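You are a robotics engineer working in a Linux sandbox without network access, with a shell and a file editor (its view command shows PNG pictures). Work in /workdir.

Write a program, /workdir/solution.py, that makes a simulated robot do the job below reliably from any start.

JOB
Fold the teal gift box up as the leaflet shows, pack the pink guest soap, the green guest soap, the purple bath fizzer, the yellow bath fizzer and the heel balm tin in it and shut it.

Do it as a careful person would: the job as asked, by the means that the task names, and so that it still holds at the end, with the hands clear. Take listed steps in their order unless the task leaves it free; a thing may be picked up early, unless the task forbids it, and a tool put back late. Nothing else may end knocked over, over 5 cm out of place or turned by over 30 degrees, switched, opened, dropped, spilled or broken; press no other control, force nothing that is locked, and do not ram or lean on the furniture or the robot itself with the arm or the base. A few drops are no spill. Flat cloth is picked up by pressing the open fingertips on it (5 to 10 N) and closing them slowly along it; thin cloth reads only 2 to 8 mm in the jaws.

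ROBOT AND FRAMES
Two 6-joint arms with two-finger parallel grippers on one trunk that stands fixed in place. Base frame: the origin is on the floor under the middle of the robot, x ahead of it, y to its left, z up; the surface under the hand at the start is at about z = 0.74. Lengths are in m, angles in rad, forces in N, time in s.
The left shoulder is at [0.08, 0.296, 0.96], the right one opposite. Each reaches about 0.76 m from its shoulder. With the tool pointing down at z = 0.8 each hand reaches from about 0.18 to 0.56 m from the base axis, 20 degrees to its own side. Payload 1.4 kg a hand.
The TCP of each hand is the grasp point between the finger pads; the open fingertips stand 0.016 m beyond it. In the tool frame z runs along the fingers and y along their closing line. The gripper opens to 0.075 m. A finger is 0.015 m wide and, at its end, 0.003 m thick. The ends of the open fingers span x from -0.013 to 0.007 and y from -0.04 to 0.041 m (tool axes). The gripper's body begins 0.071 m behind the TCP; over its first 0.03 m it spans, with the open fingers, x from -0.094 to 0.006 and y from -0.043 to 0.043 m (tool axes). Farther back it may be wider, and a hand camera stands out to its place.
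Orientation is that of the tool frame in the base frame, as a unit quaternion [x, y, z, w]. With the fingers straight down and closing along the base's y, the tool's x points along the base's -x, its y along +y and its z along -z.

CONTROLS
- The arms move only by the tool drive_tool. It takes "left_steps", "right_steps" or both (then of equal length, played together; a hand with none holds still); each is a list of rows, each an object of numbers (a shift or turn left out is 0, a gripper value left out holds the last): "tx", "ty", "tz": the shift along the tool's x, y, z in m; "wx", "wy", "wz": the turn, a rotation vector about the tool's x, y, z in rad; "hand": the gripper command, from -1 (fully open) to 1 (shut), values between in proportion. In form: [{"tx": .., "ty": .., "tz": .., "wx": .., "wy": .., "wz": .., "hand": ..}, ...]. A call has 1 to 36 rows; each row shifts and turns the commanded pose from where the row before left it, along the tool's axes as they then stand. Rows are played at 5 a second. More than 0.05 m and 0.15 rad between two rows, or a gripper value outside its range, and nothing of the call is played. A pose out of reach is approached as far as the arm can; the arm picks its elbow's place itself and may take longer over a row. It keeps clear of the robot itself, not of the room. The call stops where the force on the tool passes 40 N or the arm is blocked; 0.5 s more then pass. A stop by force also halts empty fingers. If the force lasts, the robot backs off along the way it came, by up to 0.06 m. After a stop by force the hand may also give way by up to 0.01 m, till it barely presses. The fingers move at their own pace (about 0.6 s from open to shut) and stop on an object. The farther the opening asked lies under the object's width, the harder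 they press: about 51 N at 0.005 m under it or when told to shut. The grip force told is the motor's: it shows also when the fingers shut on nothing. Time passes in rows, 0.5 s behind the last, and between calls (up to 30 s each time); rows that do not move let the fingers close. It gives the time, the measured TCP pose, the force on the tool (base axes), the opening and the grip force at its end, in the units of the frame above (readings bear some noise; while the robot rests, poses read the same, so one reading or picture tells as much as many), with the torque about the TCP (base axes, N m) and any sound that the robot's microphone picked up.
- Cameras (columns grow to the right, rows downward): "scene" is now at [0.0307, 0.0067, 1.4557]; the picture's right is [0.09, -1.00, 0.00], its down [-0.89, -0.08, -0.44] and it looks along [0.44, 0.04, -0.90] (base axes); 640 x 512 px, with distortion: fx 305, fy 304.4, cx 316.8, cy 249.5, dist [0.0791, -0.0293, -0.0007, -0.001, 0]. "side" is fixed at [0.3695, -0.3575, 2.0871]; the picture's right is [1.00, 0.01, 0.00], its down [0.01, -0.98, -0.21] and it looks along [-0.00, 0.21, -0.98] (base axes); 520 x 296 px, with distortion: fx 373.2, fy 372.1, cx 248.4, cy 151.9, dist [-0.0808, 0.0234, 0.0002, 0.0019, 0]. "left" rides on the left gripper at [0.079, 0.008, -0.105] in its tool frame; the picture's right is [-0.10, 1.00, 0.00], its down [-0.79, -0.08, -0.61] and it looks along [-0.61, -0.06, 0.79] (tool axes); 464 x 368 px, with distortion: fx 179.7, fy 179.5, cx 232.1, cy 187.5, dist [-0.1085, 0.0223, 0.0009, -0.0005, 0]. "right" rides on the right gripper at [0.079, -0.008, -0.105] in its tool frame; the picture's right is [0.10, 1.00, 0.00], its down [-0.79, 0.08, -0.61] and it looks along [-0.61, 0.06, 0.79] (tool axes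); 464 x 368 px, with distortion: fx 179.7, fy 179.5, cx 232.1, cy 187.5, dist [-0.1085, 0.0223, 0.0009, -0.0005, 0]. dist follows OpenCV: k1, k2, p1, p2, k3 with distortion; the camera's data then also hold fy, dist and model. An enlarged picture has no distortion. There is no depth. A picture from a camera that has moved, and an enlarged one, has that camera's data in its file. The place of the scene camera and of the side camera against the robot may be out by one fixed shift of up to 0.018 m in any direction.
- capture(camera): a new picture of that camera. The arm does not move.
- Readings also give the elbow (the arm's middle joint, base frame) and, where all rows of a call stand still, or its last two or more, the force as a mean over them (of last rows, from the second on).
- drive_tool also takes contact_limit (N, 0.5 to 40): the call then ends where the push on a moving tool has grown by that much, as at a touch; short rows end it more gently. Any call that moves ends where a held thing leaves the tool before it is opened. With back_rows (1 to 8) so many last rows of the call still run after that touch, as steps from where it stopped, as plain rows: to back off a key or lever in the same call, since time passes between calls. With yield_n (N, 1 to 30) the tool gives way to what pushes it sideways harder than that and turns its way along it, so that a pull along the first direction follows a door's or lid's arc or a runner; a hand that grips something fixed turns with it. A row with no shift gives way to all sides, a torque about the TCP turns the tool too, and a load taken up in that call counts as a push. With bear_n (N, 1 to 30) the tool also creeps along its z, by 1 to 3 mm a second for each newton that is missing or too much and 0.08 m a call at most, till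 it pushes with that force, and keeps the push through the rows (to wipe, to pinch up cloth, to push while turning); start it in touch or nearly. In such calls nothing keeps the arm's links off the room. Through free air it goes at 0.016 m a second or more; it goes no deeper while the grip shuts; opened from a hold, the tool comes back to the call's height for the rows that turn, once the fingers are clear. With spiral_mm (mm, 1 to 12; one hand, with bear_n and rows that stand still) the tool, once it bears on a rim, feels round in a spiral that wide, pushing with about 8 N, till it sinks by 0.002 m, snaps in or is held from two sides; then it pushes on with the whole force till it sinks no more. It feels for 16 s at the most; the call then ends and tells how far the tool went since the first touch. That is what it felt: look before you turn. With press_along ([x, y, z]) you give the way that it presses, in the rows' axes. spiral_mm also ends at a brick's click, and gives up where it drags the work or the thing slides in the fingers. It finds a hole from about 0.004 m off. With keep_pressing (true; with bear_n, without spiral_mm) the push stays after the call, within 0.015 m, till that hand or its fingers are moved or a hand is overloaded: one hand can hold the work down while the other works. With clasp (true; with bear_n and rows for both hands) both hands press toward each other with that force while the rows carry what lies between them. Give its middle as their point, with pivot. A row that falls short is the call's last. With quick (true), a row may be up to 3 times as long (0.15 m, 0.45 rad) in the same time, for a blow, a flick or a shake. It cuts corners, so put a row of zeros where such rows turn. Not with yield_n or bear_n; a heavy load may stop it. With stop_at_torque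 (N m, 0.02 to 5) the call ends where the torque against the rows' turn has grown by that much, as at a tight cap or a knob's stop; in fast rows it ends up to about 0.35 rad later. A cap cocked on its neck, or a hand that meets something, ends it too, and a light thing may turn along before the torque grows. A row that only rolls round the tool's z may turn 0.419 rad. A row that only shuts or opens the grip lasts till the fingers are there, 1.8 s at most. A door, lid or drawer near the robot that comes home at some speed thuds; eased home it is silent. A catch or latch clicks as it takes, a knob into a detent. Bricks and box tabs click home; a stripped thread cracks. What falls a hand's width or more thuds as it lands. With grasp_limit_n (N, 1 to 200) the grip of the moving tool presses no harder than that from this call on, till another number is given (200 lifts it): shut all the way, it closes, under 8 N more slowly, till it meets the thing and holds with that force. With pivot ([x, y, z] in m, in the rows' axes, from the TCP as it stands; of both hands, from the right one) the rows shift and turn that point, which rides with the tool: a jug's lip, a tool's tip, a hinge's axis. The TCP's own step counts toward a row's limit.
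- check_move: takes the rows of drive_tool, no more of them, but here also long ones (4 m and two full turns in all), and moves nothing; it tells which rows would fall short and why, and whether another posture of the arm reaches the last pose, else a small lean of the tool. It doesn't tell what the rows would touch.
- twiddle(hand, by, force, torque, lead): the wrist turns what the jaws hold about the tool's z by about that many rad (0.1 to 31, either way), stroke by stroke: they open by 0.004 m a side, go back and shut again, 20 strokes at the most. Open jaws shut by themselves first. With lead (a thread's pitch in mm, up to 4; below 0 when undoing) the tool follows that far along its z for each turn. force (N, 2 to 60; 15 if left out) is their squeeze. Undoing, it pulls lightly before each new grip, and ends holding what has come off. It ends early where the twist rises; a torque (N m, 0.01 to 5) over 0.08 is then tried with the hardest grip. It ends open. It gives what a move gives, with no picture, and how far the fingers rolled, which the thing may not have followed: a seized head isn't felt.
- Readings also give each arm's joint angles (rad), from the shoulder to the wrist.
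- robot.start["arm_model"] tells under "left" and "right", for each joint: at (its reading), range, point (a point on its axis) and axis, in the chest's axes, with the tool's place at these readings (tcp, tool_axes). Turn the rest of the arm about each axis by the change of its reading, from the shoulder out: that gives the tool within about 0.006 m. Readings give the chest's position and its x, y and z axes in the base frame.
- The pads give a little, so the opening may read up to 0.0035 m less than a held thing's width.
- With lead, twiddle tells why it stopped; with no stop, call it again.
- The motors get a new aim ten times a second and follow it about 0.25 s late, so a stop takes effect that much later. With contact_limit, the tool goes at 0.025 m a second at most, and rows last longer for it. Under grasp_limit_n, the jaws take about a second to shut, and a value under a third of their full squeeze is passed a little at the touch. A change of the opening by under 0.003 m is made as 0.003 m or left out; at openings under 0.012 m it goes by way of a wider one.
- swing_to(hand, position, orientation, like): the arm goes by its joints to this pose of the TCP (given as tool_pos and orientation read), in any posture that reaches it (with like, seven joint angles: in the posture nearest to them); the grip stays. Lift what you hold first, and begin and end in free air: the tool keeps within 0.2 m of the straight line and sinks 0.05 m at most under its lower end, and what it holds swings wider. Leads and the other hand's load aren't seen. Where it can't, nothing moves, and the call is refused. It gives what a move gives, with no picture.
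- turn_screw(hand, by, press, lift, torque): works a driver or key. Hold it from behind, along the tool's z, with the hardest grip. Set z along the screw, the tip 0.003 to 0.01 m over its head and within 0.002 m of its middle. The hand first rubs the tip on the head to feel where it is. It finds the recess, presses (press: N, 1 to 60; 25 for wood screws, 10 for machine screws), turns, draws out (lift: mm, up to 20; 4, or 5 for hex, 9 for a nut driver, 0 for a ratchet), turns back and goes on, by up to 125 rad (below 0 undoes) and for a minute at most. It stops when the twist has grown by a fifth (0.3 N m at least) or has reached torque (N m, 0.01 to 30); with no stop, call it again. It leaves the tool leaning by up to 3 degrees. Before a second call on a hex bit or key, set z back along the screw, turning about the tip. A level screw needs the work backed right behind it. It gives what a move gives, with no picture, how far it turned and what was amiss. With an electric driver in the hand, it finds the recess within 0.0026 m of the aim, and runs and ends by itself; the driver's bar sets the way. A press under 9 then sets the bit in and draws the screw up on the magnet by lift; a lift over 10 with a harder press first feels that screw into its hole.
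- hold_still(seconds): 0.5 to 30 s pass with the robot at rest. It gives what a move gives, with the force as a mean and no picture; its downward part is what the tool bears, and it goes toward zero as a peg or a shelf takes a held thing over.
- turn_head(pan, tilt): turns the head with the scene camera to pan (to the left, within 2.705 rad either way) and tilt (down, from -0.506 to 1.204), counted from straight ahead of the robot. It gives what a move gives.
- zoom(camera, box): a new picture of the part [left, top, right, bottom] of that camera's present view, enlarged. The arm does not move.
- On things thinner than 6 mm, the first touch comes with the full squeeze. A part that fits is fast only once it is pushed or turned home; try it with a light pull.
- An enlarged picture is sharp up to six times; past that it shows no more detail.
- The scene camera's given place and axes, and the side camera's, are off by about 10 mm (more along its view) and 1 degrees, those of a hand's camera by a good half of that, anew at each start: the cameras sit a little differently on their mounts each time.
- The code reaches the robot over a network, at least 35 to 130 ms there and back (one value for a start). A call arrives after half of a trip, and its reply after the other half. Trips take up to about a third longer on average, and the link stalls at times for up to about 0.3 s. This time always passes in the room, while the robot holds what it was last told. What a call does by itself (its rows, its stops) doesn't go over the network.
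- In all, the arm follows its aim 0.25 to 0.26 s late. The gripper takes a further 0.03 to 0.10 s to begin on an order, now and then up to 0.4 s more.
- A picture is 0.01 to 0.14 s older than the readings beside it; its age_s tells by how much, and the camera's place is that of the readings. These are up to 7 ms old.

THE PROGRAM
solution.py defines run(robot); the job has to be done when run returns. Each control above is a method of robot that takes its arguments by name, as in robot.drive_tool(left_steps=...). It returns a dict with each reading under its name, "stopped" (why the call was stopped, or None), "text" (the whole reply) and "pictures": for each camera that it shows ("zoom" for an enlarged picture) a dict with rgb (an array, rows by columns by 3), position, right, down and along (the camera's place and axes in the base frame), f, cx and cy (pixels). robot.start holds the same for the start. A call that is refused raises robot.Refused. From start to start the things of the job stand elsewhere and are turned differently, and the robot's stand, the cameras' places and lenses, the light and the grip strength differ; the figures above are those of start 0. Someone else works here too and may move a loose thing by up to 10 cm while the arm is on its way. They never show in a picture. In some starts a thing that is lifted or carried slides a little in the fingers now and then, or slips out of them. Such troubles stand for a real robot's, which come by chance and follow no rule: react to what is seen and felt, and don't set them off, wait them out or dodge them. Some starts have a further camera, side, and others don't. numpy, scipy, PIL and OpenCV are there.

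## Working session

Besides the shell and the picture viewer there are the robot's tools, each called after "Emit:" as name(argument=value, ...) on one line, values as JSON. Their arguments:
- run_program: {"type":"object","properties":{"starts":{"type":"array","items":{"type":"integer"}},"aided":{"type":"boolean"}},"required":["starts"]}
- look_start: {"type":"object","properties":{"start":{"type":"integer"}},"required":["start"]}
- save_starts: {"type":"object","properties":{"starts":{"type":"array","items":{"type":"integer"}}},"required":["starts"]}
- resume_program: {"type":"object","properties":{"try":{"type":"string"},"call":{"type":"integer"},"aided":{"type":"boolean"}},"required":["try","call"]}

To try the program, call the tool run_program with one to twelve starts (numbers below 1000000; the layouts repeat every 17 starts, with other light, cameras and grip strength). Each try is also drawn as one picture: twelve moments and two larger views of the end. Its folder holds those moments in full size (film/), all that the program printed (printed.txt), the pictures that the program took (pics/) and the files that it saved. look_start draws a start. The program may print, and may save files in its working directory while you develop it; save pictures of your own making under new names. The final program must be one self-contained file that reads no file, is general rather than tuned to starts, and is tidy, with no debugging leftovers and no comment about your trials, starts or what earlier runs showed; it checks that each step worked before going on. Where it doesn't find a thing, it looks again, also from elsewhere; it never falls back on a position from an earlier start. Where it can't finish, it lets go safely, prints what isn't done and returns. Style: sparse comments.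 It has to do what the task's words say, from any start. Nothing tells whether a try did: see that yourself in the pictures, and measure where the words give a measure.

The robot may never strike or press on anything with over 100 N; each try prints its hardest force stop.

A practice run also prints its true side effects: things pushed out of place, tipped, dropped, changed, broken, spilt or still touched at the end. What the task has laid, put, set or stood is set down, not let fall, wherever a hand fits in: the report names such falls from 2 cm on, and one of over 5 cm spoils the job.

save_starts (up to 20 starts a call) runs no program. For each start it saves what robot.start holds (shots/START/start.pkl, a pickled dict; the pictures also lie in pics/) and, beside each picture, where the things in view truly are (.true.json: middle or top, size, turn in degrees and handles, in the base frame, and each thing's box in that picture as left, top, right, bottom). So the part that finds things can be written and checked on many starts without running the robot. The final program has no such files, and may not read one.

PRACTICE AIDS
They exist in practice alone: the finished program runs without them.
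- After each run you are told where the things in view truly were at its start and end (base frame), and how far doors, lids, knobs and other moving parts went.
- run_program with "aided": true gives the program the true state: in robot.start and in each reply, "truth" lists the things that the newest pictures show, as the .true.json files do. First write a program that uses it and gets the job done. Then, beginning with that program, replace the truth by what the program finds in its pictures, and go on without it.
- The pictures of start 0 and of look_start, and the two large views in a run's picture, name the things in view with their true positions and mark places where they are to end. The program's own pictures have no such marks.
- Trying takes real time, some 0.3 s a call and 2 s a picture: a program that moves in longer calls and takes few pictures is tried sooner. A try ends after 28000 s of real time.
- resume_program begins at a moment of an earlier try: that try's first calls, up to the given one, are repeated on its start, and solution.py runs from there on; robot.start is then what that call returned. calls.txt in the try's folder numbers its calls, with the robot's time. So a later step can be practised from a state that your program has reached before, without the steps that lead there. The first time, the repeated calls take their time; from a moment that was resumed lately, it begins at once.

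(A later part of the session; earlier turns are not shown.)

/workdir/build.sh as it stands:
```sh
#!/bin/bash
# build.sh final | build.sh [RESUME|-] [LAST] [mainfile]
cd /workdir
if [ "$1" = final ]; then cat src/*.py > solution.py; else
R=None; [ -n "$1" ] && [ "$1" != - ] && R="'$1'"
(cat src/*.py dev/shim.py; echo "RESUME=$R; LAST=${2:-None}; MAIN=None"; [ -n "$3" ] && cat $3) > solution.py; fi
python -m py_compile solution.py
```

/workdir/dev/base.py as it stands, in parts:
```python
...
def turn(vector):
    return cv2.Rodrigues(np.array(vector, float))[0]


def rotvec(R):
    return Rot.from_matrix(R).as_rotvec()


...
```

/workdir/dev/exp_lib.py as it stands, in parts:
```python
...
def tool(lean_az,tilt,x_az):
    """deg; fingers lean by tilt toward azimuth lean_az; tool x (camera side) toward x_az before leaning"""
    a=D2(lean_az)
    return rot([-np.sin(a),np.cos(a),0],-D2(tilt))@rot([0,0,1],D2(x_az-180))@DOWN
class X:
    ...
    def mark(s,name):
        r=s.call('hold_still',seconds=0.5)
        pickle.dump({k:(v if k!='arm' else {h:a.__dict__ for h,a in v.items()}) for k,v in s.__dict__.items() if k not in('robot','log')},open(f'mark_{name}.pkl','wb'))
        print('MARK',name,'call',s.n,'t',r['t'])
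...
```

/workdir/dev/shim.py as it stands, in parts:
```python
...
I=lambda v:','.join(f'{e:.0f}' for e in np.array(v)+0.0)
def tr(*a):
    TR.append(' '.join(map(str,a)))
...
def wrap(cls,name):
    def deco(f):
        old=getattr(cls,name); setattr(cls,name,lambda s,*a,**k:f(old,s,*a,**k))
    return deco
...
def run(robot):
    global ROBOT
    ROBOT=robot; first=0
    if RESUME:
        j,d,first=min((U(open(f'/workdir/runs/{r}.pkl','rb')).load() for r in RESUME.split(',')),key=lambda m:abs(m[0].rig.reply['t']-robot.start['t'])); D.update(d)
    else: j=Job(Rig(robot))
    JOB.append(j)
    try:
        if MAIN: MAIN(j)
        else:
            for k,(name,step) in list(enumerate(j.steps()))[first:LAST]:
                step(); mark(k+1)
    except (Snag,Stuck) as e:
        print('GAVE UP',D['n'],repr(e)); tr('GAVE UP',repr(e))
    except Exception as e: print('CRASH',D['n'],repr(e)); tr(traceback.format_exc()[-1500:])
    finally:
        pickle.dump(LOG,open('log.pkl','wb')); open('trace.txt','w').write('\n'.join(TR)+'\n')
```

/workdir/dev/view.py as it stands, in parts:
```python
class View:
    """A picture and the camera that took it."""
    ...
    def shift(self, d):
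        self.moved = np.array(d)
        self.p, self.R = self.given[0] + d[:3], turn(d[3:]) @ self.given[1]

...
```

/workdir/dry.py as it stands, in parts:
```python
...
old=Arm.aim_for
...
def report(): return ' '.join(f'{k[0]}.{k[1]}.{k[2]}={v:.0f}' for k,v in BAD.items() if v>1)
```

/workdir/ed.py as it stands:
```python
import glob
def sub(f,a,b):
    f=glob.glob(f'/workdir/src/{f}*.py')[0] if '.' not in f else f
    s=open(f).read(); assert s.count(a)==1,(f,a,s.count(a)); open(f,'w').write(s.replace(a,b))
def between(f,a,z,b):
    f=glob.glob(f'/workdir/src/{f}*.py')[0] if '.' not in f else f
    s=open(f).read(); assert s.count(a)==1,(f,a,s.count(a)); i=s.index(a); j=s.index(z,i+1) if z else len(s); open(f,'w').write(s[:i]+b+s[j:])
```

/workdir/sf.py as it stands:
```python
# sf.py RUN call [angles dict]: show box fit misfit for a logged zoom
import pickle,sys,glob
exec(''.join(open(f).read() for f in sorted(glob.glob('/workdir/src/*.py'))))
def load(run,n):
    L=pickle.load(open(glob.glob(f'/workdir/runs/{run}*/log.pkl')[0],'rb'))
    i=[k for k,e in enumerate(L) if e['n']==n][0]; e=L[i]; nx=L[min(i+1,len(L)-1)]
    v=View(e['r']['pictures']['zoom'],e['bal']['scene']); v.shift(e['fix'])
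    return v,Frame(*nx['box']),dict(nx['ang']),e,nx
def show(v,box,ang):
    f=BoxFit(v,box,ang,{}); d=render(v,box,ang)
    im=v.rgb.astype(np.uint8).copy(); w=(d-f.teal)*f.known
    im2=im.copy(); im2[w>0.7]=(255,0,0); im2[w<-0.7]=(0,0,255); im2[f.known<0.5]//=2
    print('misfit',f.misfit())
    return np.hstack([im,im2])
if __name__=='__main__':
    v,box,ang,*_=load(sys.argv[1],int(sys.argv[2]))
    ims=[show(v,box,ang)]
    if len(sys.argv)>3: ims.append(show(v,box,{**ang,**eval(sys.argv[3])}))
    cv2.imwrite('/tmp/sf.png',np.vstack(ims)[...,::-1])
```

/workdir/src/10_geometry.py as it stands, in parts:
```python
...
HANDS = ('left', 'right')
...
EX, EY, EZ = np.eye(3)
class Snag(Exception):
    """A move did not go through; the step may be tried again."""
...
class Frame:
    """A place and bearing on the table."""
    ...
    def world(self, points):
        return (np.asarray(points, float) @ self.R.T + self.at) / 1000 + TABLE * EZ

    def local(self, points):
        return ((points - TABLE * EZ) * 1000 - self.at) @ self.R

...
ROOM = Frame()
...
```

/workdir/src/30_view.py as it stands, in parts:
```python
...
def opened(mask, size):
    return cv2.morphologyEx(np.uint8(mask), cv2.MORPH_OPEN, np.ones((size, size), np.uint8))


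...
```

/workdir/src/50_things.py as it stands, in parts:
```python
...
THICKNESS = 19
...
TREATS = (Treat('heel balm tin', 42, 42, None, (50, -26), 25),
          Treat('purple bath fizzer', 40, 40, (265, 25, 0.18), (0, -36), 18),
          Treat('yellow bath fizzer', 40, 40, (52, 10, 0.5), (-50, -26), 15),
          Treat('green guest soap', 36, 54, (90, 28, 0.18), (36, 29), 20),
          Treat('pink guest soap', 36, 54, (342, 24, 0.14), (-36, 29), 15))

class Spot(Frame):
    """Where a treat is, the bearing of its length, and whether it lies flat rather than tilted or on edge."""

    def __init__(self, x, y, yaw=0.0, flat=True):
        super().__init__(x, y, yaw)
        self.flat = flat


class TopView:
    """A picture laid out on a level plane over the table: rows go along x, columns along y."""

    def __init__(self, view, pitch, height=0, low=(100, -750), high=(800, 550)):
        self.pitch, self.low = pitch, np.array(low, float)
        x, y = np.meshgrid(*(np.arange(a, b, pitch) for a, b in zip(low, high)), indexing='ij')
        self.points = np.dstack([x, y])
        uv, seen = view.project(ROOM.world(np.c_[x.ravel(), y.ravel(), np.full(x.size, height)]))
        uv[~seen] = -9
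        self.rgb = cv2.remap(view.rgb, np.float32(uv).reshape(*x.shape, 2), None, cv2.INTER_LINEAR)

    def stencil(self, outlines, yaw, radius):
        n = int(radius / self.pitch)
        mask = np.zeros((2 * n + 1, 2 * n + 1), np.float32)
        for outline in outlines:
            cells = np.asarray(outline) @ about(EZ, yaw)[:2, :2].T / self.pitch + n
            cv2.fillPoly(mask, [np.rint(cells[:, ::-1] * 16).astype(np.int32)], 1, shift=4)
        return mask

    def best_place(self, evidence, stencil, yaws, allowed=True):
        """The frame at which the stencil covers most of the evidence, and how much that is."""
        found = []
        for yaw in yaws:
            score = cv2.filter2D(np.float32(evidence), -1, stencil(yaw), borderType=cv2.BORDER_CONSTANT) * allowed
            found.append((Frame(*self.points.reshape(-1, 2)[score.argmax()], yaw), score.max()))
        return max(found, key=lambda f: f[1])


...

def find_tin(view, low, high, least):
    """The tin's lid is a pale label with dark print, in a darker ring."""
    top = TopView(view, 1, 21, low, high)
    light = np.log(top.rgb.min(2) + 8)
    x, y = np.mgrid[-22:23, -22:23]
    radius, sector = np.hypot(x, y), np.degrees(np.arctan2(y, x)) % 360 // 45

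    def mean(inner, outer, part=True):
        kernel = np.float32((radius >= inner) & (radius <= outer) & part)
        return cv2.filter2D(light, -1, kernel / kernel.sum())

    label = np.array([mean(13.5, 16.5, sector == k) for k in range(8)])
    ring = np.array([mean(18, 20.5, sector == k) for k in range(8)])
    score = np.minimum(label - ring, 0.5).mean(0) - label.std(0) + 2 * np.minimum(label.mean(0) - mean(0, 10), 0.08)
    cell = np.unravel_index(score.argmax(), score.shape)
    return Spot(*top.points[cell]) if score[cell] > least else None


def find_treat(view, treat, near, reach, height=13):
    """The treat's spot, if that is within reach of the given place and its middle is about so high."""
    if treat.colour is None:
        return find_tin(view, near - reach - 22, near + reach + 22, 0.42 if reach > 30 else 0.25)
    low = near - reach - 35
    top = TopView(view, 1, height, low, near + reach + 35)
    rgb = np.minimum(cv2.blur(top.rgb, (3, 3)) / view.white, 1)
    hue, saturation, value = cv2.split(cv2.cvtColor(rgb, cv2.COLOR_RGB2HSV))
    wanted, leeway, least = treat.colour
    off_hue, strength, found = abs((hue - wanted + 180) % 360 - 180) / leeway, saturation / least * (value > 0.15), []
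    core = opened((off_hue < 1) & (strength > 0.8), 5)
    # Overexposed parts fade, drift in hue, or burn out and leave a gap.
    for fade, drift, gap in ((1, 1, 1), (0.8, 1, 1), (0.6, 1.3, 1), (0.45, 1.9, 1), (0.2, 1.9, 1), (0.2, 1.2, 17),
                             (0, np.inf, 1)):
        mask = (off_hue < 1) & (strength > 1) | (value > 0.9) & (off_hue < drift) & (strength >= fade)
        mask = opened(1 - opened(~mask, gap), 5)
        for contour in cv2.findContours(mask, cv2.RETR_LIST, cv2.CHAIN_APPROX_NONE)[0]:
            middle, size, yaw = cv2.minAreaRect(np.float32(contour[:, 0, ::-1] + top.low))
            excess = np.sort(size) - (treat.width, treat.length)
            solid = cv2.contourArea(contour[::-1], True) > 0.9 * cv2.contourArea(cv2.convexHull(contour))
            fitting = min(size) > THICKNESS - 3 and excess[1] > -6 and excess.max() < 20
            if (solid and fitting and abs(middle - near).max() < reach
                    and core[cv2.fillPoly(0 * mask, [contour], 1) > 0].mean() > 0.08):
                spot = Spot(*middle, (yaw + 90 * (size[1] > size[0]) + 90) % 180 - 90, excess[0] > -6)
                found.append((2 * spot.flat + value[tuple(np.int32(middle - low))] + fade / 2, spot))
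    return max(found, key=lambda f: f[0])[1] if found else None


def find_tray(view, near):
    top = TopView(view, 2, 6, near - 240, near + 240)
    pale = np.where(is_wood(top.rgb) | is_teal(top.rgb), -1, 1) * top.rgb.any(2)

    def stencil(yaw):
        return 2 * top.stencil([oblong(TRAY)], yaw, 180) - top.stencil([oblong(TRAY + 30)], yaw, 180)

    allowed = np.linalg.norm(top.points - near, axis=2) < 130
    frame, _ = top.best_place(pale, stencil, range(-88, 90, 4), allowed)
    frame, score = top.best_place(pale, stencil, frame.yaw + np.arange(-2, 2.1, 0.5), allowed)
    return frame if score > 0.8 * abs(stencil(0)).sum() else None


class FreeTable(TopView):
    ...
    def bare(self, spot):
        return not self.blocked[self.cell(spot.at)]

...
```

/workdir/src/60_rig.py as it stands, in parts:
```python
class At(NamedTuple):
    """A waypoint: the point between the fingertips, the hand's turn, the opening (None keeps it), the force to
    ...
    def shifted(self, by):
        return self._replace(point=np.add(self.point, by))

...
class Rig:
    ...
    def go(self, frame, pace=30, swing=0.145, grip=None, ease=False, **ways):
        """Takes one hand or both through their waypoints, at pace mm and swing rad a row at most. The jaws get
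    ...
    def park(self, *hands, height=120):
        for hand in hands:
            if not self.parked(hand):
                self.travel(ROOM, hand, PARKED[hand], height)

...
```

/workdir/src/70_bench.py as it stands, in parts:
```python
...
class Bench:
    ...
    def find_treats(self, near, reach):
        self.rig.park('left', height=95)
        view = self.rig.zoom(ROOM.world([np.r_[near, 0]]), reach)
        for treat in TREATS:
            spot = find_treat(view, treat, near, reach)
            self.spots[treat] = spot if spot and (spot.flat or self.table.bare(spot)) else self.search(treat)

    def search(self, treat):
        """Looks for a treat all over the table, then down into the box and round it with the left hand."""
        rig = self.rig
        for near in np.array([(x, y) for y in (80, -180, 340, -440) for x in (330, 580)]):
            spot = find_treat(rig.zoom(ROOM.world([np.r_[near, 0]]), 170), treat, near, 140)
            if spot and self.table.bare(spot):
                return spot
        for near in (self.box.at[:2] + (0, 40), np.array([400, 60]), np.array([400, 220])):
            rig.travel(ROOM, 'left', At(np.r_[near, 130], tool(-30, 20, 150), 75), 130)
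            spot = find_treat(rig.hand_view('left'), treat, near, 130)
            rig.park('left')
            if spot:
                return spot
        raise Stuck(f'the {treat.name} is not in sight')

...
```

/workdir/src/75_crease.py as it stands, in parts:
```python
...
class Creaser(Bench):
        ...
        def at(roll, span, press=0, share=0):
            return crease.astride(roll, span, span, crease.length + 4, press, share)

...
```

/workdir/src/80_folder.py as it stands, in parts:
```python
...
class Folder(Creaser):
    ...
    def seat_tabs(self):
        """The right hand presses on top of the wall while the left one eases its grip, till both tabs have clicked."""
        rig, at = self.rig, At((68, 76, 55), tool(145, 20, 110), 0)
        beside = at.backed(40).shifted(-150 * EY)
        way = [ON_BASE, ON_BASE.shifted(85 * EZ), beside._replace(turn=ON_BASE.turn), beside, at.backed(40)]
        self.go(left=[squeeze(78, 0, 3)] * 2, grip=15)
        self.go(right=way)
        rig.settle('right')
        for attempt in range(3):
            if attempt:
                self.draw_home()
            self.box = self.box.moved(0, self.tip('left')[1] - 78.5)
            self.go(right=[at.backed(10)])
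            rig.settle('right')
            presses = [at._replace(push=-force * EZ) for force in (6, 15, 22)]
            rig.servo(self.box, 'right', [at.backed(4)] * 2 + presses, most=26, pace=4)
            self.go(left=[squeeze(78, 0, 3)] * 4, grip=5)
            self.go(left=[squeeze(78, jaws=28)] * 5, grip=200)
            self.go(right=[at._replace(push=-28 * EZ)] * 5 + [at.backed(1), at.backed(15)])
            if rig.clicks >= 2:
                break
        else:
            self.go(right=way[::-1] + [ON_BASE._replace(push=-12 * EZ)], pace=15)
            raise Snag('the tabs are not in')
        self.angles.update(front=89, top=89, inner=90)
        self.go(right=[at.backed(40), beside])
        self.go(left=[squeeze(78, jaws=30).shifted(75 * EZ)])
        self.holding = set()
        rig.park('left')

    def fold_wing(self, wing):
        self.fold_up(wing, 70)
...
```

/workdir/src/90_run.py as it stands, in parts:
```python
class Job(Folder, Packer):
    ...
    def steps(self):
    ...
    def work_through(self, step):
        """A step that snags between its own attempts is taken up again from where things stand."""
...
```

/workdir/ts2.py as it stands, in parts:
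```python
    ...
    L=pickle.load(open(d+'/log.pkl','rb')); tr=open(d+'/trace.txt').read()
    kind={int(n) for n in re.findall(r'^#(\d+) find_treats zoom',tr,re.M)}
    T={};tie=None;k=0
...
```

View /tmp/m.png

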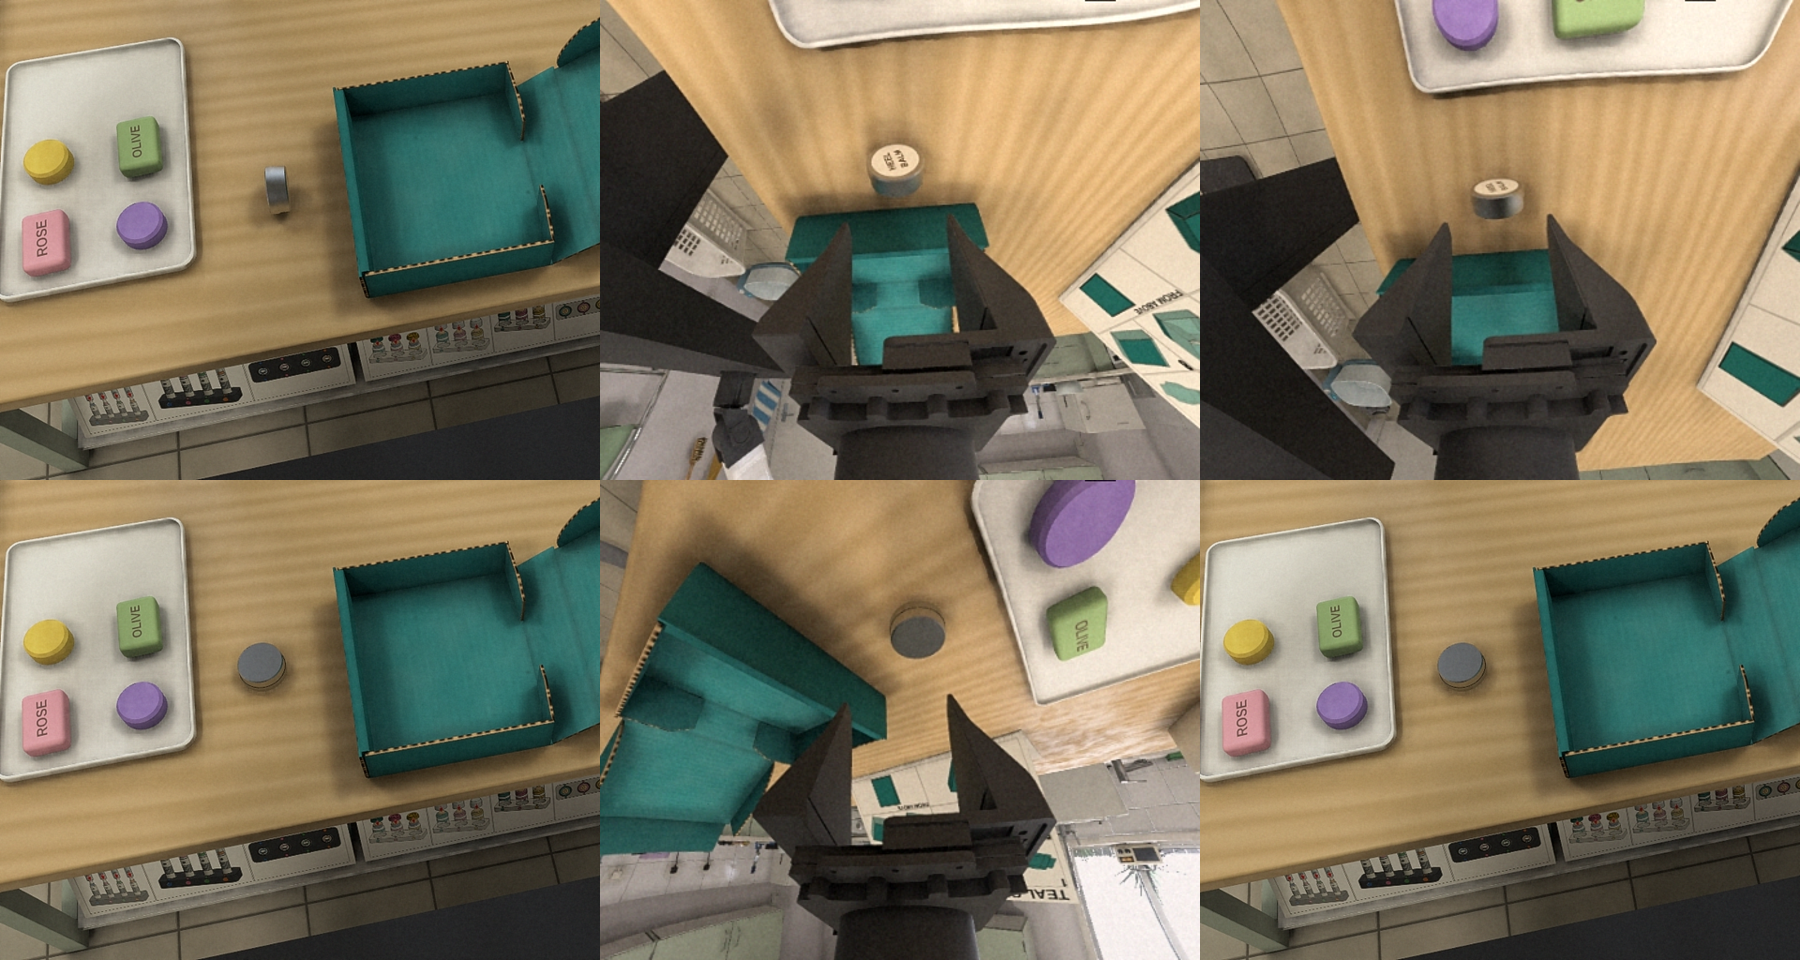

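```bash
cd /workdir; ls runs/*/log.pkl | wc -l; ls runs/*/log.pkl | tail -30 | tr '\n' ' '; cat > tg.py <<'E'
from sf import *
from PIL import Image
L=pickle.load(open('runs/118_start332/log.pkl','rb'))
Z=[e for e in L if e['name']=='zoom'][-3:-1]
out=[]
for e in Z:
    v=View(e['r']['pictures']['zoom'],e['bal']['scene']); v.shift(e['fix'])
    top=TopView(v,1,13,(280,-150),(640,330)); rgb=np.minimum(cv2.blur(top.rgb,(3,3))/v.white,1)
    h,s,val=cv2.split(cv2.cvtColor(rgb,cv2.COLOR_RGB2HSV))
    out.append(np.hstack([rgb,np.dstack([s]*3),np.dstack([val]*3)]))
    print(np.percentile(val,[10,50,90]))
    print((s[125:175:4,215:265:4]*100).astype(int)); print((val[125:175:4,215:265:4]*100).astype(int))
Image.fromarray(np.uint8(np.vstack(out)*255)).save('/tmp/m.png')
E
python tg.py
```

```text
108
runs/083_start0/log.pkl runs/084_start0/log.pkl runs/085_start1/log.pkl runs/085_start12/log.pkl runs/085_start3/log.pkl runs/085_start5/log.pkl runs/085_start8/log.pkl runs/085_start9/log.pkl runs/086_start1/log.pkl runs/086_start11/log.pkl runs/086_start3/log.pkl runs/086_start6/log.pkl runs/087_start1/log.pkl runs/087_start3/log.pkl runs/087_start6/log.pkl runs/088_start1/log.pkl runs/088_start3/log.pkl runs/088_start6/log.pkl runs/089_start6/log.pkl runs/090_start6/log.pkl runs/095_start26/log.pkl runs/096_start18/log.pkl runs/097_start23/log.pkl runs/098_start18/log.pkl runs/103_start54/log.pkl runs/112_start311/log.pkl runs/115_start1039/log.pkl runs/116_start332/log.pkl runs/117_start332/log.pkl runs/118_start332/log.pkl [0.2426166  0.66140682 0.79925589]
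[[45 47 48 47 49 52 46 45 46 46 47 46 45]
 [44 43 44 42 44 42 43 44 44 45 44 43 43]
 [41 42 43 39 41 41 41 41 43 43 42 41 41]
 [42 43 41 30 32 31 32 37 42 42 41 41 40]
 [42 43 40 13 14 12 12 28 43 42 42 41 41]
 [44 44 40  6  7  6  5 21 45 44 44 43 42]
 [43 42 39  8  9  8  7 20 44 44 44 44 43]
 [41 40 38 12  9 10 10 21 42 41 40 40 40]
 [40 41 38  4  5  7 10 24 41 40 39 39 40]
 [42 42 41  6  7  5  4 21 40 39 41 41 41]
 [43 43 40  9 10 10  9 13 42 41 41 41 42]
 [43 43 42  7 10 10  9 13 42 42 41 42 43]
 [44 43 41 12  5  4  5 22 42 42 41 41 42]]
[[44 41 38 28 21 23 35 43 47 49 51 55 61]
 [43 40 37 43 40 45 45 45 48 50 52 55 61]
 [42 38 36 42 43 44 45 46 49 51 53 57 63]
 [40 36 35 32 33 34 33 45 49 51 54 57 64]
 [39 35 35 27 28 28 29 41 47 50 53 58 65]
 [39 37 36 27 28 30 31 40 45 50 53 59 63]
 [44 41 41 24 26 27 29 39 48 51 55 61 63]
 [52 50 46 26 27 27 28 39 51 56 61 66 69]
 [56 54 49 29 29 28 27 40 57 61 66 69 70]
 [56 54 48 44 41 38 35 43 62 64 66 68 68]
 [56 57 53 64 65 61 58 51 62 64 65 68 67]
 [57 56 54 72 77 77 74 58 64 65 67 68 68]
 [59 59 56 61 64 68 67 61 65 66 67 68 68]]
[0.24267117 0.65934265 0.79929219]
[[45 45 45 46 46 47 47 46 46 47 46 45 45]
 [42 43 44 44 44 44 46 46 46 46 46 45 44]
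 [41 41 43 43 43 42 45 46 45 45 45 44 42]
 [41 41 43 43 44 44 46 46 45 45 46 43 42]
 [42 44 43 43 42 41 41 35 31 31 37 42 42]
 [43 45 45 45 41 30  2  5  6  6  4 13 36]
 [43 43 43 44 32  4  6  7  6  7  7  7  6]
 [40 41 41 42  2  6  7  5  7  6  7  6  7]
 [40 41 42 36  4  6  6  6  6  7  6  7  7]
 [42 43 42 33  5  5  5  6  6  7  7  8  6]
 [43 44 43 37  5  6  5  6  5  6  7  7  7]
 [44 43 42 42  6  7  6  6  7  7  6  7  7]
 [43 44 43 43 32  5  6  7  7  7  7  6  5]]
[[60 59 58 55 52 50 51 52 55 57 58 60 62]
 [61 60 56 51 49 47 45 43 43 46 51 54 59]
 [63 60 52 49 44 42 37 35 35 38 41 46 53]
 [60 55 50 45 39 34 32 35 38 37 33 38 45]
 [58 51 45 39 32 36 40 39 36 36 42 37 39]
 [56 49 41 34 37 37 35 41 42 42 40 40 38]
 [58 49 43 31 37 38 41 41 42 42 43 43 44]
 [61 52 45 33 32 40 41 42 43 42 42 43 44]
 [59 54 47 31 41 40 41 41 42 43 43 43 44]
 [58 55 51 29 41 40 41 42 41 43 43 43 44]
 [59 55 52 40 40 40 41 42 42 42 43 43 44]
 [59 57 54 51 40 41 41 41 41 41 43 44 44]
 [62 59 57 54 50 40 41 41 42 42 43 43 44]]
```

View /tmp/m.png

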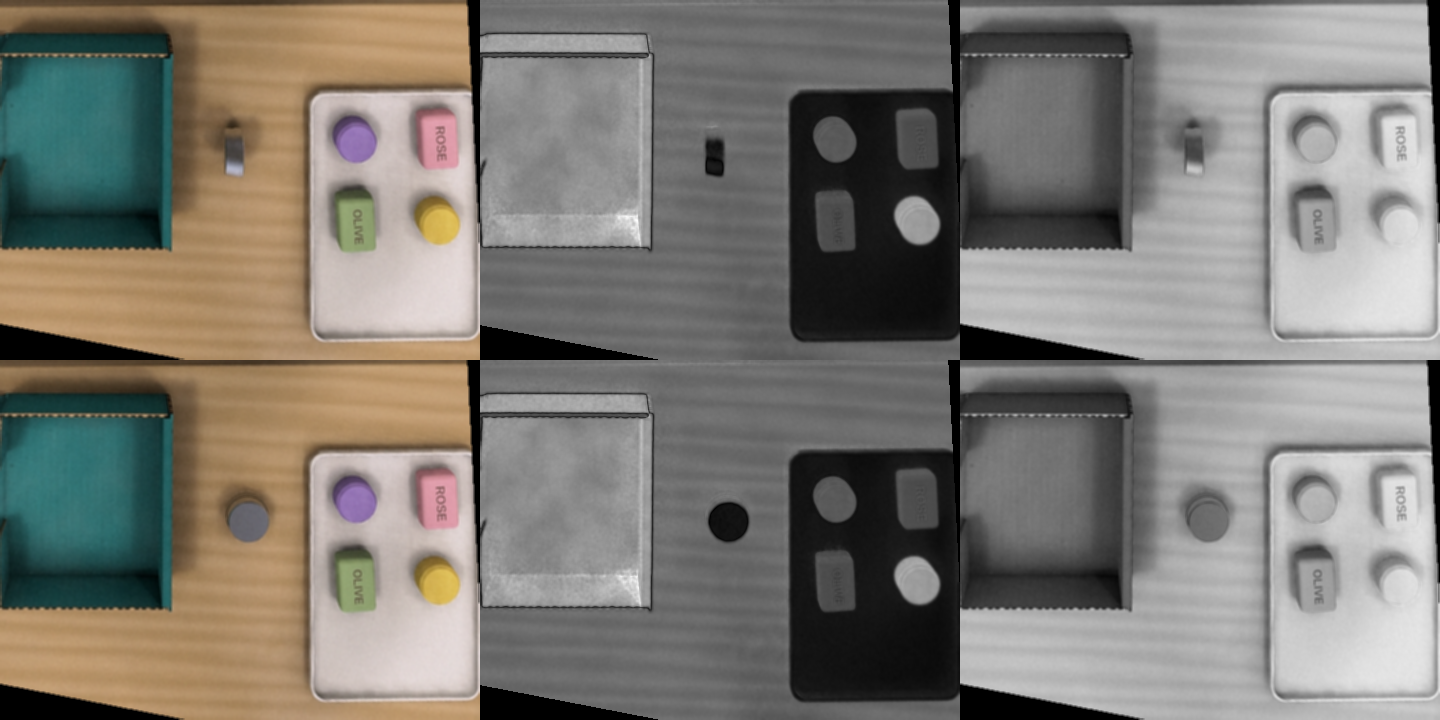

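```bash
cd /workdir; python - <<'E'
from ed import *
between('50',"class Spot(Frame):","class TopView:",'''class Spot(Frame):
    """Where a treat is, the bearing of its length, whether it lies flat rather than tilted or on edge, and whether
    its looks alone tell it from other things."""

    def __init__(self, x, y, yaw=0.0, flat=True, plain=True):
        super().__init__(x, y, yaw)
        self.flat, self.plain = flat, plain


''')
sub('50','def find_tin(view, low, high, least):','def find_label(view, near, reach):')
sub('50',"top = TopView(view, 1, 21, low, high)","top = TopView(view, 1, 21, near - reach - 22, near + reach + 22)")
sub('50',"if score[cell] > least else None","if score[cell] > (0.42 if reach > 30 else 0.25) else None")
between('50',"def find_treat(","def find_tray",'''def coloured(hue, saturation, value, wanted, leeway, least):
    """Where a colour surely is, and ever wider guesses at it, each with a rank. Overexposed parts fade, drift in
    hue, or burn out and leave a gap."""
    off_hue, strength = abs((hue - wanted + 180) % 360 - 180) / leeway, saturation / least * (value > 0.15)
    guesses = []
    for fade, drift, gap in ((1, 1, 1), (0.8, 1, 1), (0.6, 1.3, 1), (0.45, 1.9, 1), (0.2, 1.9, 1), (0.2, 1.2, 17),
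                             (0, np.inf, 1)):
        mask = (off_hue < 1) & (strength > 1) | (value > 0.9) & (off_hue < drift) & (strength >= fade)
        guesses.append((1 - opened(~mask, gap), value + fade / 2))
    return (off_hue < 1) & (strength > 0.8), guesses


def grey(saturation, value):
    """The same for the tin's bare metal, which is darker than the tray."""
    guesses = [((saturation < 0.25) & (value < most), 1 - saturation) for most in (0.9, 0.75, 0.6, 0.45)]
    return (saturation < 0.13) & (abs(value - 0.5) < 0.35), guesses


def find_treat(view, treat, near, reach, height=13):
    """The treat's spot, if that is within reach of the given place and its middle is about so high."""
    if not treat.colour and (spot := find_label(view, near, reach)):
        return spot
    top = TopView(view, 1, height if treat.colour else 20, near - reach - 35, near + reach + 35)
    hsv = cv2.split(cv2.cvtColor(np.minimum(cv2.blur(top.rgb, (3, 3)) / view.white, 1), cv2.COLOR_RGB2HSV))
    core, guesses = coloured(*hsv, *treat.colour) if treat.colour else grey(*hsv[1:])
    core, found = opened(core, 5), []
    for mask, rank in guesses:
        for contour in cv2.findContours(opened(mask, 5), cv2.RETR_LIST, cv2.CHAIN_APPROX_NONE)[0]:
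            middle, size, yaw = cv2.minAreaRect(np.float32(contour[:, 0, ::-1] + top.low))
            excess = np.sort(size) - (treat.width, treat.length)
            solid = cv2.contourArea(contour[::-1], True) > 0.9 * cv2.contourArea(cv2.convexHull(contour))
            fitting = min(size) > THICKNESS - 5 and excess[1] > -9 and excess.max() < 20
            if (solid and fitting and abs(middle - near).max() < reach
                    and core[cv2.fillPoly(0 * core, [contour], 1) > 0].mean() > 0.08):
                yaw, flat = (yaw + 90 * (size[1] > size[0]) + 90) % 180 - 90, excess.min() > -6
                spot = Spot(*middle, yaw, flat, bool(flat and treat.colour))
                found.append((rank[tuple(np.int32(middle - top.low))] + 2 * spot.plain, spot))
    return max(found, key=lambda f: f[0])[1] if found else None


''')
sub('70',"self.spots[treat] = spot if spot and (spot.flat or self.table.bare(spot)) else self.search(treat)","self.spots[treat] = spot if self.credible(spot) else self.search(treat)")
sub('70','''            rig.park('left')
            if spot:
''','''            rig.park('left')
            if self.credible(spot):
''')
sub('70','''    def search(self, treat):''','''    def credible(self, spot):
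        return spot and (spot.plain or self.table.bare(spot))

    def search(self, treat):''')
E
./build.sh final; awk 'length>120' src/*.py
cat > tg.py <<'E'
from sf import *
import re
L=pickle.load(open('runs/118_start332/log.pkl','rb'))
for e in [e for e in L if e['name']=='zoom'][-4:]:
    for g in (0.7,1,1.3,1.6):
        pic=e['r']['pictures']['zoom']
        v=View({**pic,'rgb':np.clip(np.asarray(pic['rgb'])*float(g),0,255)},e['bal']['scene']); v.shift(e['fix'])
        s=find_treat(v,TREATS[0],np.array([450,90]),260)
        print(e['n'],g,s and (Frame(*e['box']).local(ROOM.world(s.at))[:2].round(),round(s.yaw),s.flat,s.plain))
# false positives with the label search switched off
real=find_label; n=0
for d in sorted(glob.glob('runs/0[5-9]*/log.pkl')+glob.glob('runs/1*/log.pkl')):
    try: L=pickle.load(open(d,'rb')); tr=open(d.replace('log.pkl','trace.txt')).read()
    except Exception: continue
    kind={int(n) for n in re.findall(r'^#(\d+) find_treats zoom',tr,re.M)}
    for e in [e for e in L if e['n'] in kind][::3]:
        v=View(e['r']['pictures']['zoom'],e.get('bal',{}).get('scene',1.0)); v.shift(e['fix'])
        t=real(v,np.array([450,90]),260)
        if not t: print(d,e['n'],'no label'); continue
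        find_label=lambda *a:None
        s=find_treat(v,TREATS[0],np.array([450,90]),260); n+=1
        if not s or np.linalg.norm(s.at-t.at)>8: print(d[5:18],e['n'],t.at[:2],s and (s.at[:2].round(),s.flat))
print(n)
E
python tg.py
```

```text
447 0.7 (array([ 20., 168.]), 0, True, True)
447 1 (array([ 20., 168.]), 0, True, True)
447 1.3 (array([ 20., 168.]), 0, True, True)
447 1.6 (array([ 19., 168.]), 0, True, True)
457 0.7 (array([ 23., 147.]), 0, np.False_, False)
457 1 (array([ 23., 147.]), 0, np.False_, False)
457 1.3 None
457 1.6 (array([-145.,  154.]), -90, np.False_, False)
473 0.7 (array([ 27., 161.]), -90, np.True_, False)
473 1 (array([ 27., 160.]), -90, np.True_, False)
473 1.3 (array([ 27., 160.]), -90, np.True_, False)
473 1.6 (array([ 27., 160.]), -90, np.True_, False)
479 0.7 (array([ 27., 161.]), 45, np.True_, False)
479 1 (array([ 27., 158.]), 0, np.False_, False)
479 1.3 (array([ 27., 160.]), -90, np.True_, False)
479 1.6 (array([ 27., 160.]), -90, np.True_, False)
15
```

```bash
cd /workdir; python - <<'E'
from ed import *
sub('50',"+ 2 * spot.plain, spot))","+ 2 * flat, spot))")
E
cat dev/plant.py > dev/m_drop.py; cat >> dev/m_drop.py <<'E'
DROPPED=set(); RNG=[]
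@wrap(Packer,'put')
def _(old,s,treat,size,lean):
    if treat in DROPPED: return old(s,treat,size,lean)
    DROPPED.add(treat); rng=RNG[0]
    rig,bearing=s.rig,-30 if treat.width==treat.length else -90*(size==treat.length)
    at=At(np.r_[treat.place,7.5],tool(bearing,max(lean,treat.lean-8),bearing+180),0)
    start=At(s.box.local(rig.goals['left'].point),s.box.R.T@rig.goals['left'].turn,0)
    low=start.shifted(35*EZ); wall=low.shifted(-max(low.point[1]-135,0)*EY); up=wall.shifted(35*EZ); top=at.shifted(70*EZ)
    def mix(a,b,t): return At(a.point+t*(b.point-a.point),a.turn@turn(t*rotvec(a.turn.T@b.turn)),0)
    if rng.random()<0.25:
        t=rng.random(); way=[low,mix(low,wall,t),wall._replace(jaws=size+12)]
    else:
        y=rng.uniform(35,125); t=float(np.clip((up.point[1]-y)/(up.point[1]-top.point[1]),0,1))
        way=[low,wall,up,mix(up,top,t),mix(up,top,min(t+0.12,1))._replace(jaws=size+12)]
    tr('   DROP',treat.name[:3],I(way[-2].point))
    s.go(left=way+way[-1:]*3,pace=20)
    raise Snag('test drop')
def MAIN(j):
    RNG.append(np.random.default_rng(int(1e4*abs(sum(j.rig.robot.start['right_tool_pos'])))))
    for k,(name,step) in enumerate(j.steps()):
        j.work_through(step); mark(k+1)
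    j.rig.park(*HANDS)
E
./build.sh - None dev/m_drop.py; FINAL=1; ls dry2.py; head -c 600 dry2.py
```

```text
dry2.py
"""dry2.py [layouts]: whole job on the fake robot"""
from dry import *
import json,glob
def truth(k):
    T={}
    for f in glob.glob(f'/workdir/shots/{k}/pics/*.true.json'):
        d=json.load(open(f)); d=d if isinstance(d,list) else d.get('things',d)
        T.update({t['name']:t for t in d})
    return T
Fr=lambda t,o=0:Frame(t['centre'][0]*1000,t['centre'][1]*1000,(t.get('yaw',0)+o+90)%180-90)
Bench.look=lambda s,*r:None; Bench.fit=lambda s,*a:False; Rig.zoom=lambda s,*a:None
class BF:
    def __init__(s,*a):pass
    def misfit(s): return 0
G['BoxFit']=BF; Bench.compare=lambda s,v:BF()
de
```

```bash
cd /workdir; cat dry2.py | tail -n +14; ./build.sh; time FINAL=1 python dry2.py 0 3 8 2>&1 | tail -20
```

```text
    def misfit(s): return 0
G['BoxFit']=BF; Bench.compare=lambda s,v:BF()
def after(name,f):
    old=getattr(Job,name)
    def _g(s,*a): r=old(s,*a); f(s,*a); return r
    setattr(Job,name,_g)
after('lift',lambda s,c:s.angles.update({c.name:22}))
after('wedge',lambda s,c:s.angles.update({c.name:45}))
after('bend_over',lambda s,c:s.angles.update({c.name:85 if c.furthest>120 else 60}))
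after('flatten',lambda s,c:s.angles.update({c.name:100}))
after('turn_ear',lambda s,sd,e,sy:s.angles.update({e:82}))
after('nudge_ear',lambda s,sx:s.angles.update({f"{'far' if sx>0 else 'near'} back ear":85}))
after('draw_home',lambda s:setattr(s.rig,'clicks',2))
after('put',lambda s,t,l:s.spots.update({t:s.box.moved(*t.place)}))
Job.check_hold=lambda s,t:None; Rig.hand_view=lambda s,h:None; G['find_treat']=lambda v,t,n,r:JOB[0].spots[t]
Rig.opening=lambda s,h:40 if h=='right' else 8
Job.find_treats=lambda s,*a:s.rig.park('left',height=95)
_m=Job.most_roll
def _mr(s,m,w):
    r=_m(s,m,w)
    if r<m: print(f'{where2()}{m:.0f}>{r:.0f}',end=' ')
    return r
Job.most_roll=_mr
def find_tray(s,near):
    new=Frame(*(2*near-s.tray.at[:2]),s.tray.yaw)
    for t in TREATS:
        if s.wall_distance(s.spots[t].at)>0: s.spots[t]=Frame(*(s.spots[t].at+new.at-s.tray.at)[:2],s.spots[t].yaw)
    s.tray=new; s.rig.park('left')
Job.find_tray=find_tray
def where2():
    f=sys._getframe(1)
    while f:
        if isinstance(f.f_locals.get('self'),Bench) and not f.f_code.co_name.startswith(('_','<')) and f.f_code.co_name not in('go','approach'):
            c=f.f_locals.get('crease'); return f.f_code.co_name+(':'+sh(c.name) if c else '')
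        f=f.f_back
    return ''
import dry; dry.where=where2
if __name__=='__main__':
  for k in map(int,sys.argv[1:] or range(17)):
    T=truth(k); j=fresh(Fr(T['teal gift box'])); D['rows']=0
    j.spots={t:Fr(T[t.name],90) for t in TREATS}; j.tray=j.tray_home=Frame(*(j.spots[TREATS[2]].at+j.spots[TREATS[3]].at)[:2]/2,j.spots[TREATS[3]].yaw-3)
    j.table=FreeTable(View(Fake(k).start['pictures']['scene']),j.box,j.tray); j.table.blocked[:]=0; j.table.room[:]=100
    try:
        for name,step in j.steps()[1:]: step()
    except Stuck as e: print(e)
    print(k,I([*j.tray_home.at[:2],j.tray_home.yaw]),f"{D['rows']/5:.0f}s",report(),flush=True)
bend_over:ns45>39 bend_over:nw45>39 Traceback (most recent call last):
  File "/workdir/dry2.py", line 57, in <module>
    for name,step in j.steps()[1:]: step()
                                    ~~~~^^
  File "/workdir/solution.py", line 1702, in pack
    self.put(treat, *self.pick(treat, missed))
                     ~~~~~~~~~^^^^^^^^^^^^^^^
  File "/workdir/solution.py", line 1742, in pick
    rig.travel(ROOM, 'left', self.grasp(treat, spot)[0].shifted(60 * EZ))
                             ~~~~~~~~~~^^^^^^^^^^^^^
  File "/workdir/solution.py", line 1727, in grasp
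    if spot.flat and treat.width == treat.length:
       ^^^^^^^^^
AttributeError: 'Frame' object has no attribute 'flat'
real	0m4.939s
user	0m4.891s
sys	0m0.118s
```

```bash
cd /workdir; python - <<'E'
s=open('dry2.py').read()
s=s.replace("Fr=lambda t,o=0:Frame(","Fr=lambda t,o=0:Spot(").replace("lambda s,t,l:s.spots","lambda s,t,z,l:s.spots").replace("Job.check_hold=lambda s,t:None","Job.check_hold=lambda s,*t:None").replace("lambda v,t,n,r:","lambda v,t,*a:").replace("s.spots[t]=Frame(","s.spots[t]=Spot(")
s=s.replace("if __name__==","""_gr=Job.grasp; GR=[]
def gr(s,t,sp):
    at,l=_gr(s,t,sp); x=-at.turn[:,0]; GR.append(f"{np.degrees(np.arctan2(x[1],x[0])):.0f}/{l}/{at.jaws}/{np.linalg.norm(at.point[:2]-sp.at[:2]):.0f}"); return at,l
Job.grasp=gr
if __name__==""").replace("report(),flush=True)","report(),GR[::2],flush=True); GR.clear()")
open('dry2.py','w').write(s)
E
time FINAL=1 python dry2.py 2>&1 | sed 's/bend_over:[a-z]*[0-9]*>[0-9]* //g' | cut -c1-250
```

```text
0 392,179,0 729s  ['-30/26/62/0', '-30/18/60/0', '-30/18/60/0', '3/22/56/0', '3/14/56/0']
lift:ns48>46 wedge:ns48>46 1 517,20,2 763s  ['-30/26/62/0', '-30/18/60/0', '-30/18/60/0', '5/22/56/0', '5/18/56/0']
lift:ns48>46 wedge:ns48>46 2 392,129,0 719s  ['-30/26/62/0', '-30/18/60/0', '-30/18/60/0', '3/22/56/0', '3/14/56/0']
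lift:fs55>47 wedge:fs55>53 3 380,130,6 730s  ['-45/26/62/0', '-30/18/60/0', '-30/18/60/0', '9/22/56/0', '9/18/56/0']
4 392,129,0 719s  ['-30/26/62/0', '-30/18/60/0', '-30/18/60/0', '3/22/56/0', '3/14/56/0']
lift:ns48>44 wedge:ns48>44 5 536,50,5 759s  ['-30/26/62/0', '-30/18/60/0', '-30/18/60/0', '8/22/56/0', '8/18/56/0']
lift:ns48>32 6 492,179,0 710s  ['-30/26/62/0', '-30/18/60/0', '-30/18/60/0', '3/22/56/0', '3/18/56/0']
lift:ns48>36 7 492,179,0 709s  ['-30/26/62/0', '-30/18/60/0', '-30/18/60/0', '3/22/56/0', '3/18/56/0']
wedge:ns48>46 8 442,29,0 757s  ['-30/26/62/0', '-30/18/60/0', '-30/18/60/0', '3/22/56/0', '3/18/56/0']
lift:ns48>34 9 492,229,0 711s  ['-30/26/62/0', '-30/18/60/0', '-30/18/60/0', '3/22/56/0', '3/18/56/0']
lift:ns48>40 wedge:ns48>38 10 477,68,2 756s  ['-30/26/62/0', '-30/18/60/0', '-30/18/60/0', '5/22/56/0', '5/18/56/0']
lift:ns48>46 wedge:ns48>46 11 392,229,0 722s  ['-30/26/62/0', '-30/18/60/0', '-30/18/60/0', '3/22/56/0', '3/14/56/0']
lift:ns48>40 wedge:ns48>38 12 492,79,0 754s  ['-30/26/62/0', '-30/18/60/0', '-30/18/60/0', '3/22/56/0', '3/18/56/0']
lift:fs55>47 wedge:fs55>53 13 342,129,0 730s  ['-30/26/62/0', '-60/18/60/0', '-30/18/60/0', '3/22/56/0', '3/-2/56/0']
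lift:ns48>46 wedge:ns48>46 14 392,129,0 719s  ['-30/26/62/0', '-30/18/60/0', '-30/18/60/0', '3/22/56/0', '3/14/56/0']
lift:ns48>44 wedge:ns48>44 15 392,179,0 720s  ['-30/26/62/0', '-30/18/60/0', '-30/18/60/0', '3/22/56/0', '3/14/56/0']
16 390,130,-2 728s  ['-30/26/62/0', '-30/18/60/0', '-30/18/60/0', '1/22/56/0', '1/14/56/0']
real	1m50.116s
user	1m50.050s
sys	0m0.142s
```

```bash
cd /workdir; echo "open('/workdir/dev/m_drop.py').read()" >> dev/m_drop.py; ./build.sh - None dev/m_drop.py
```

```text
(no output)
```

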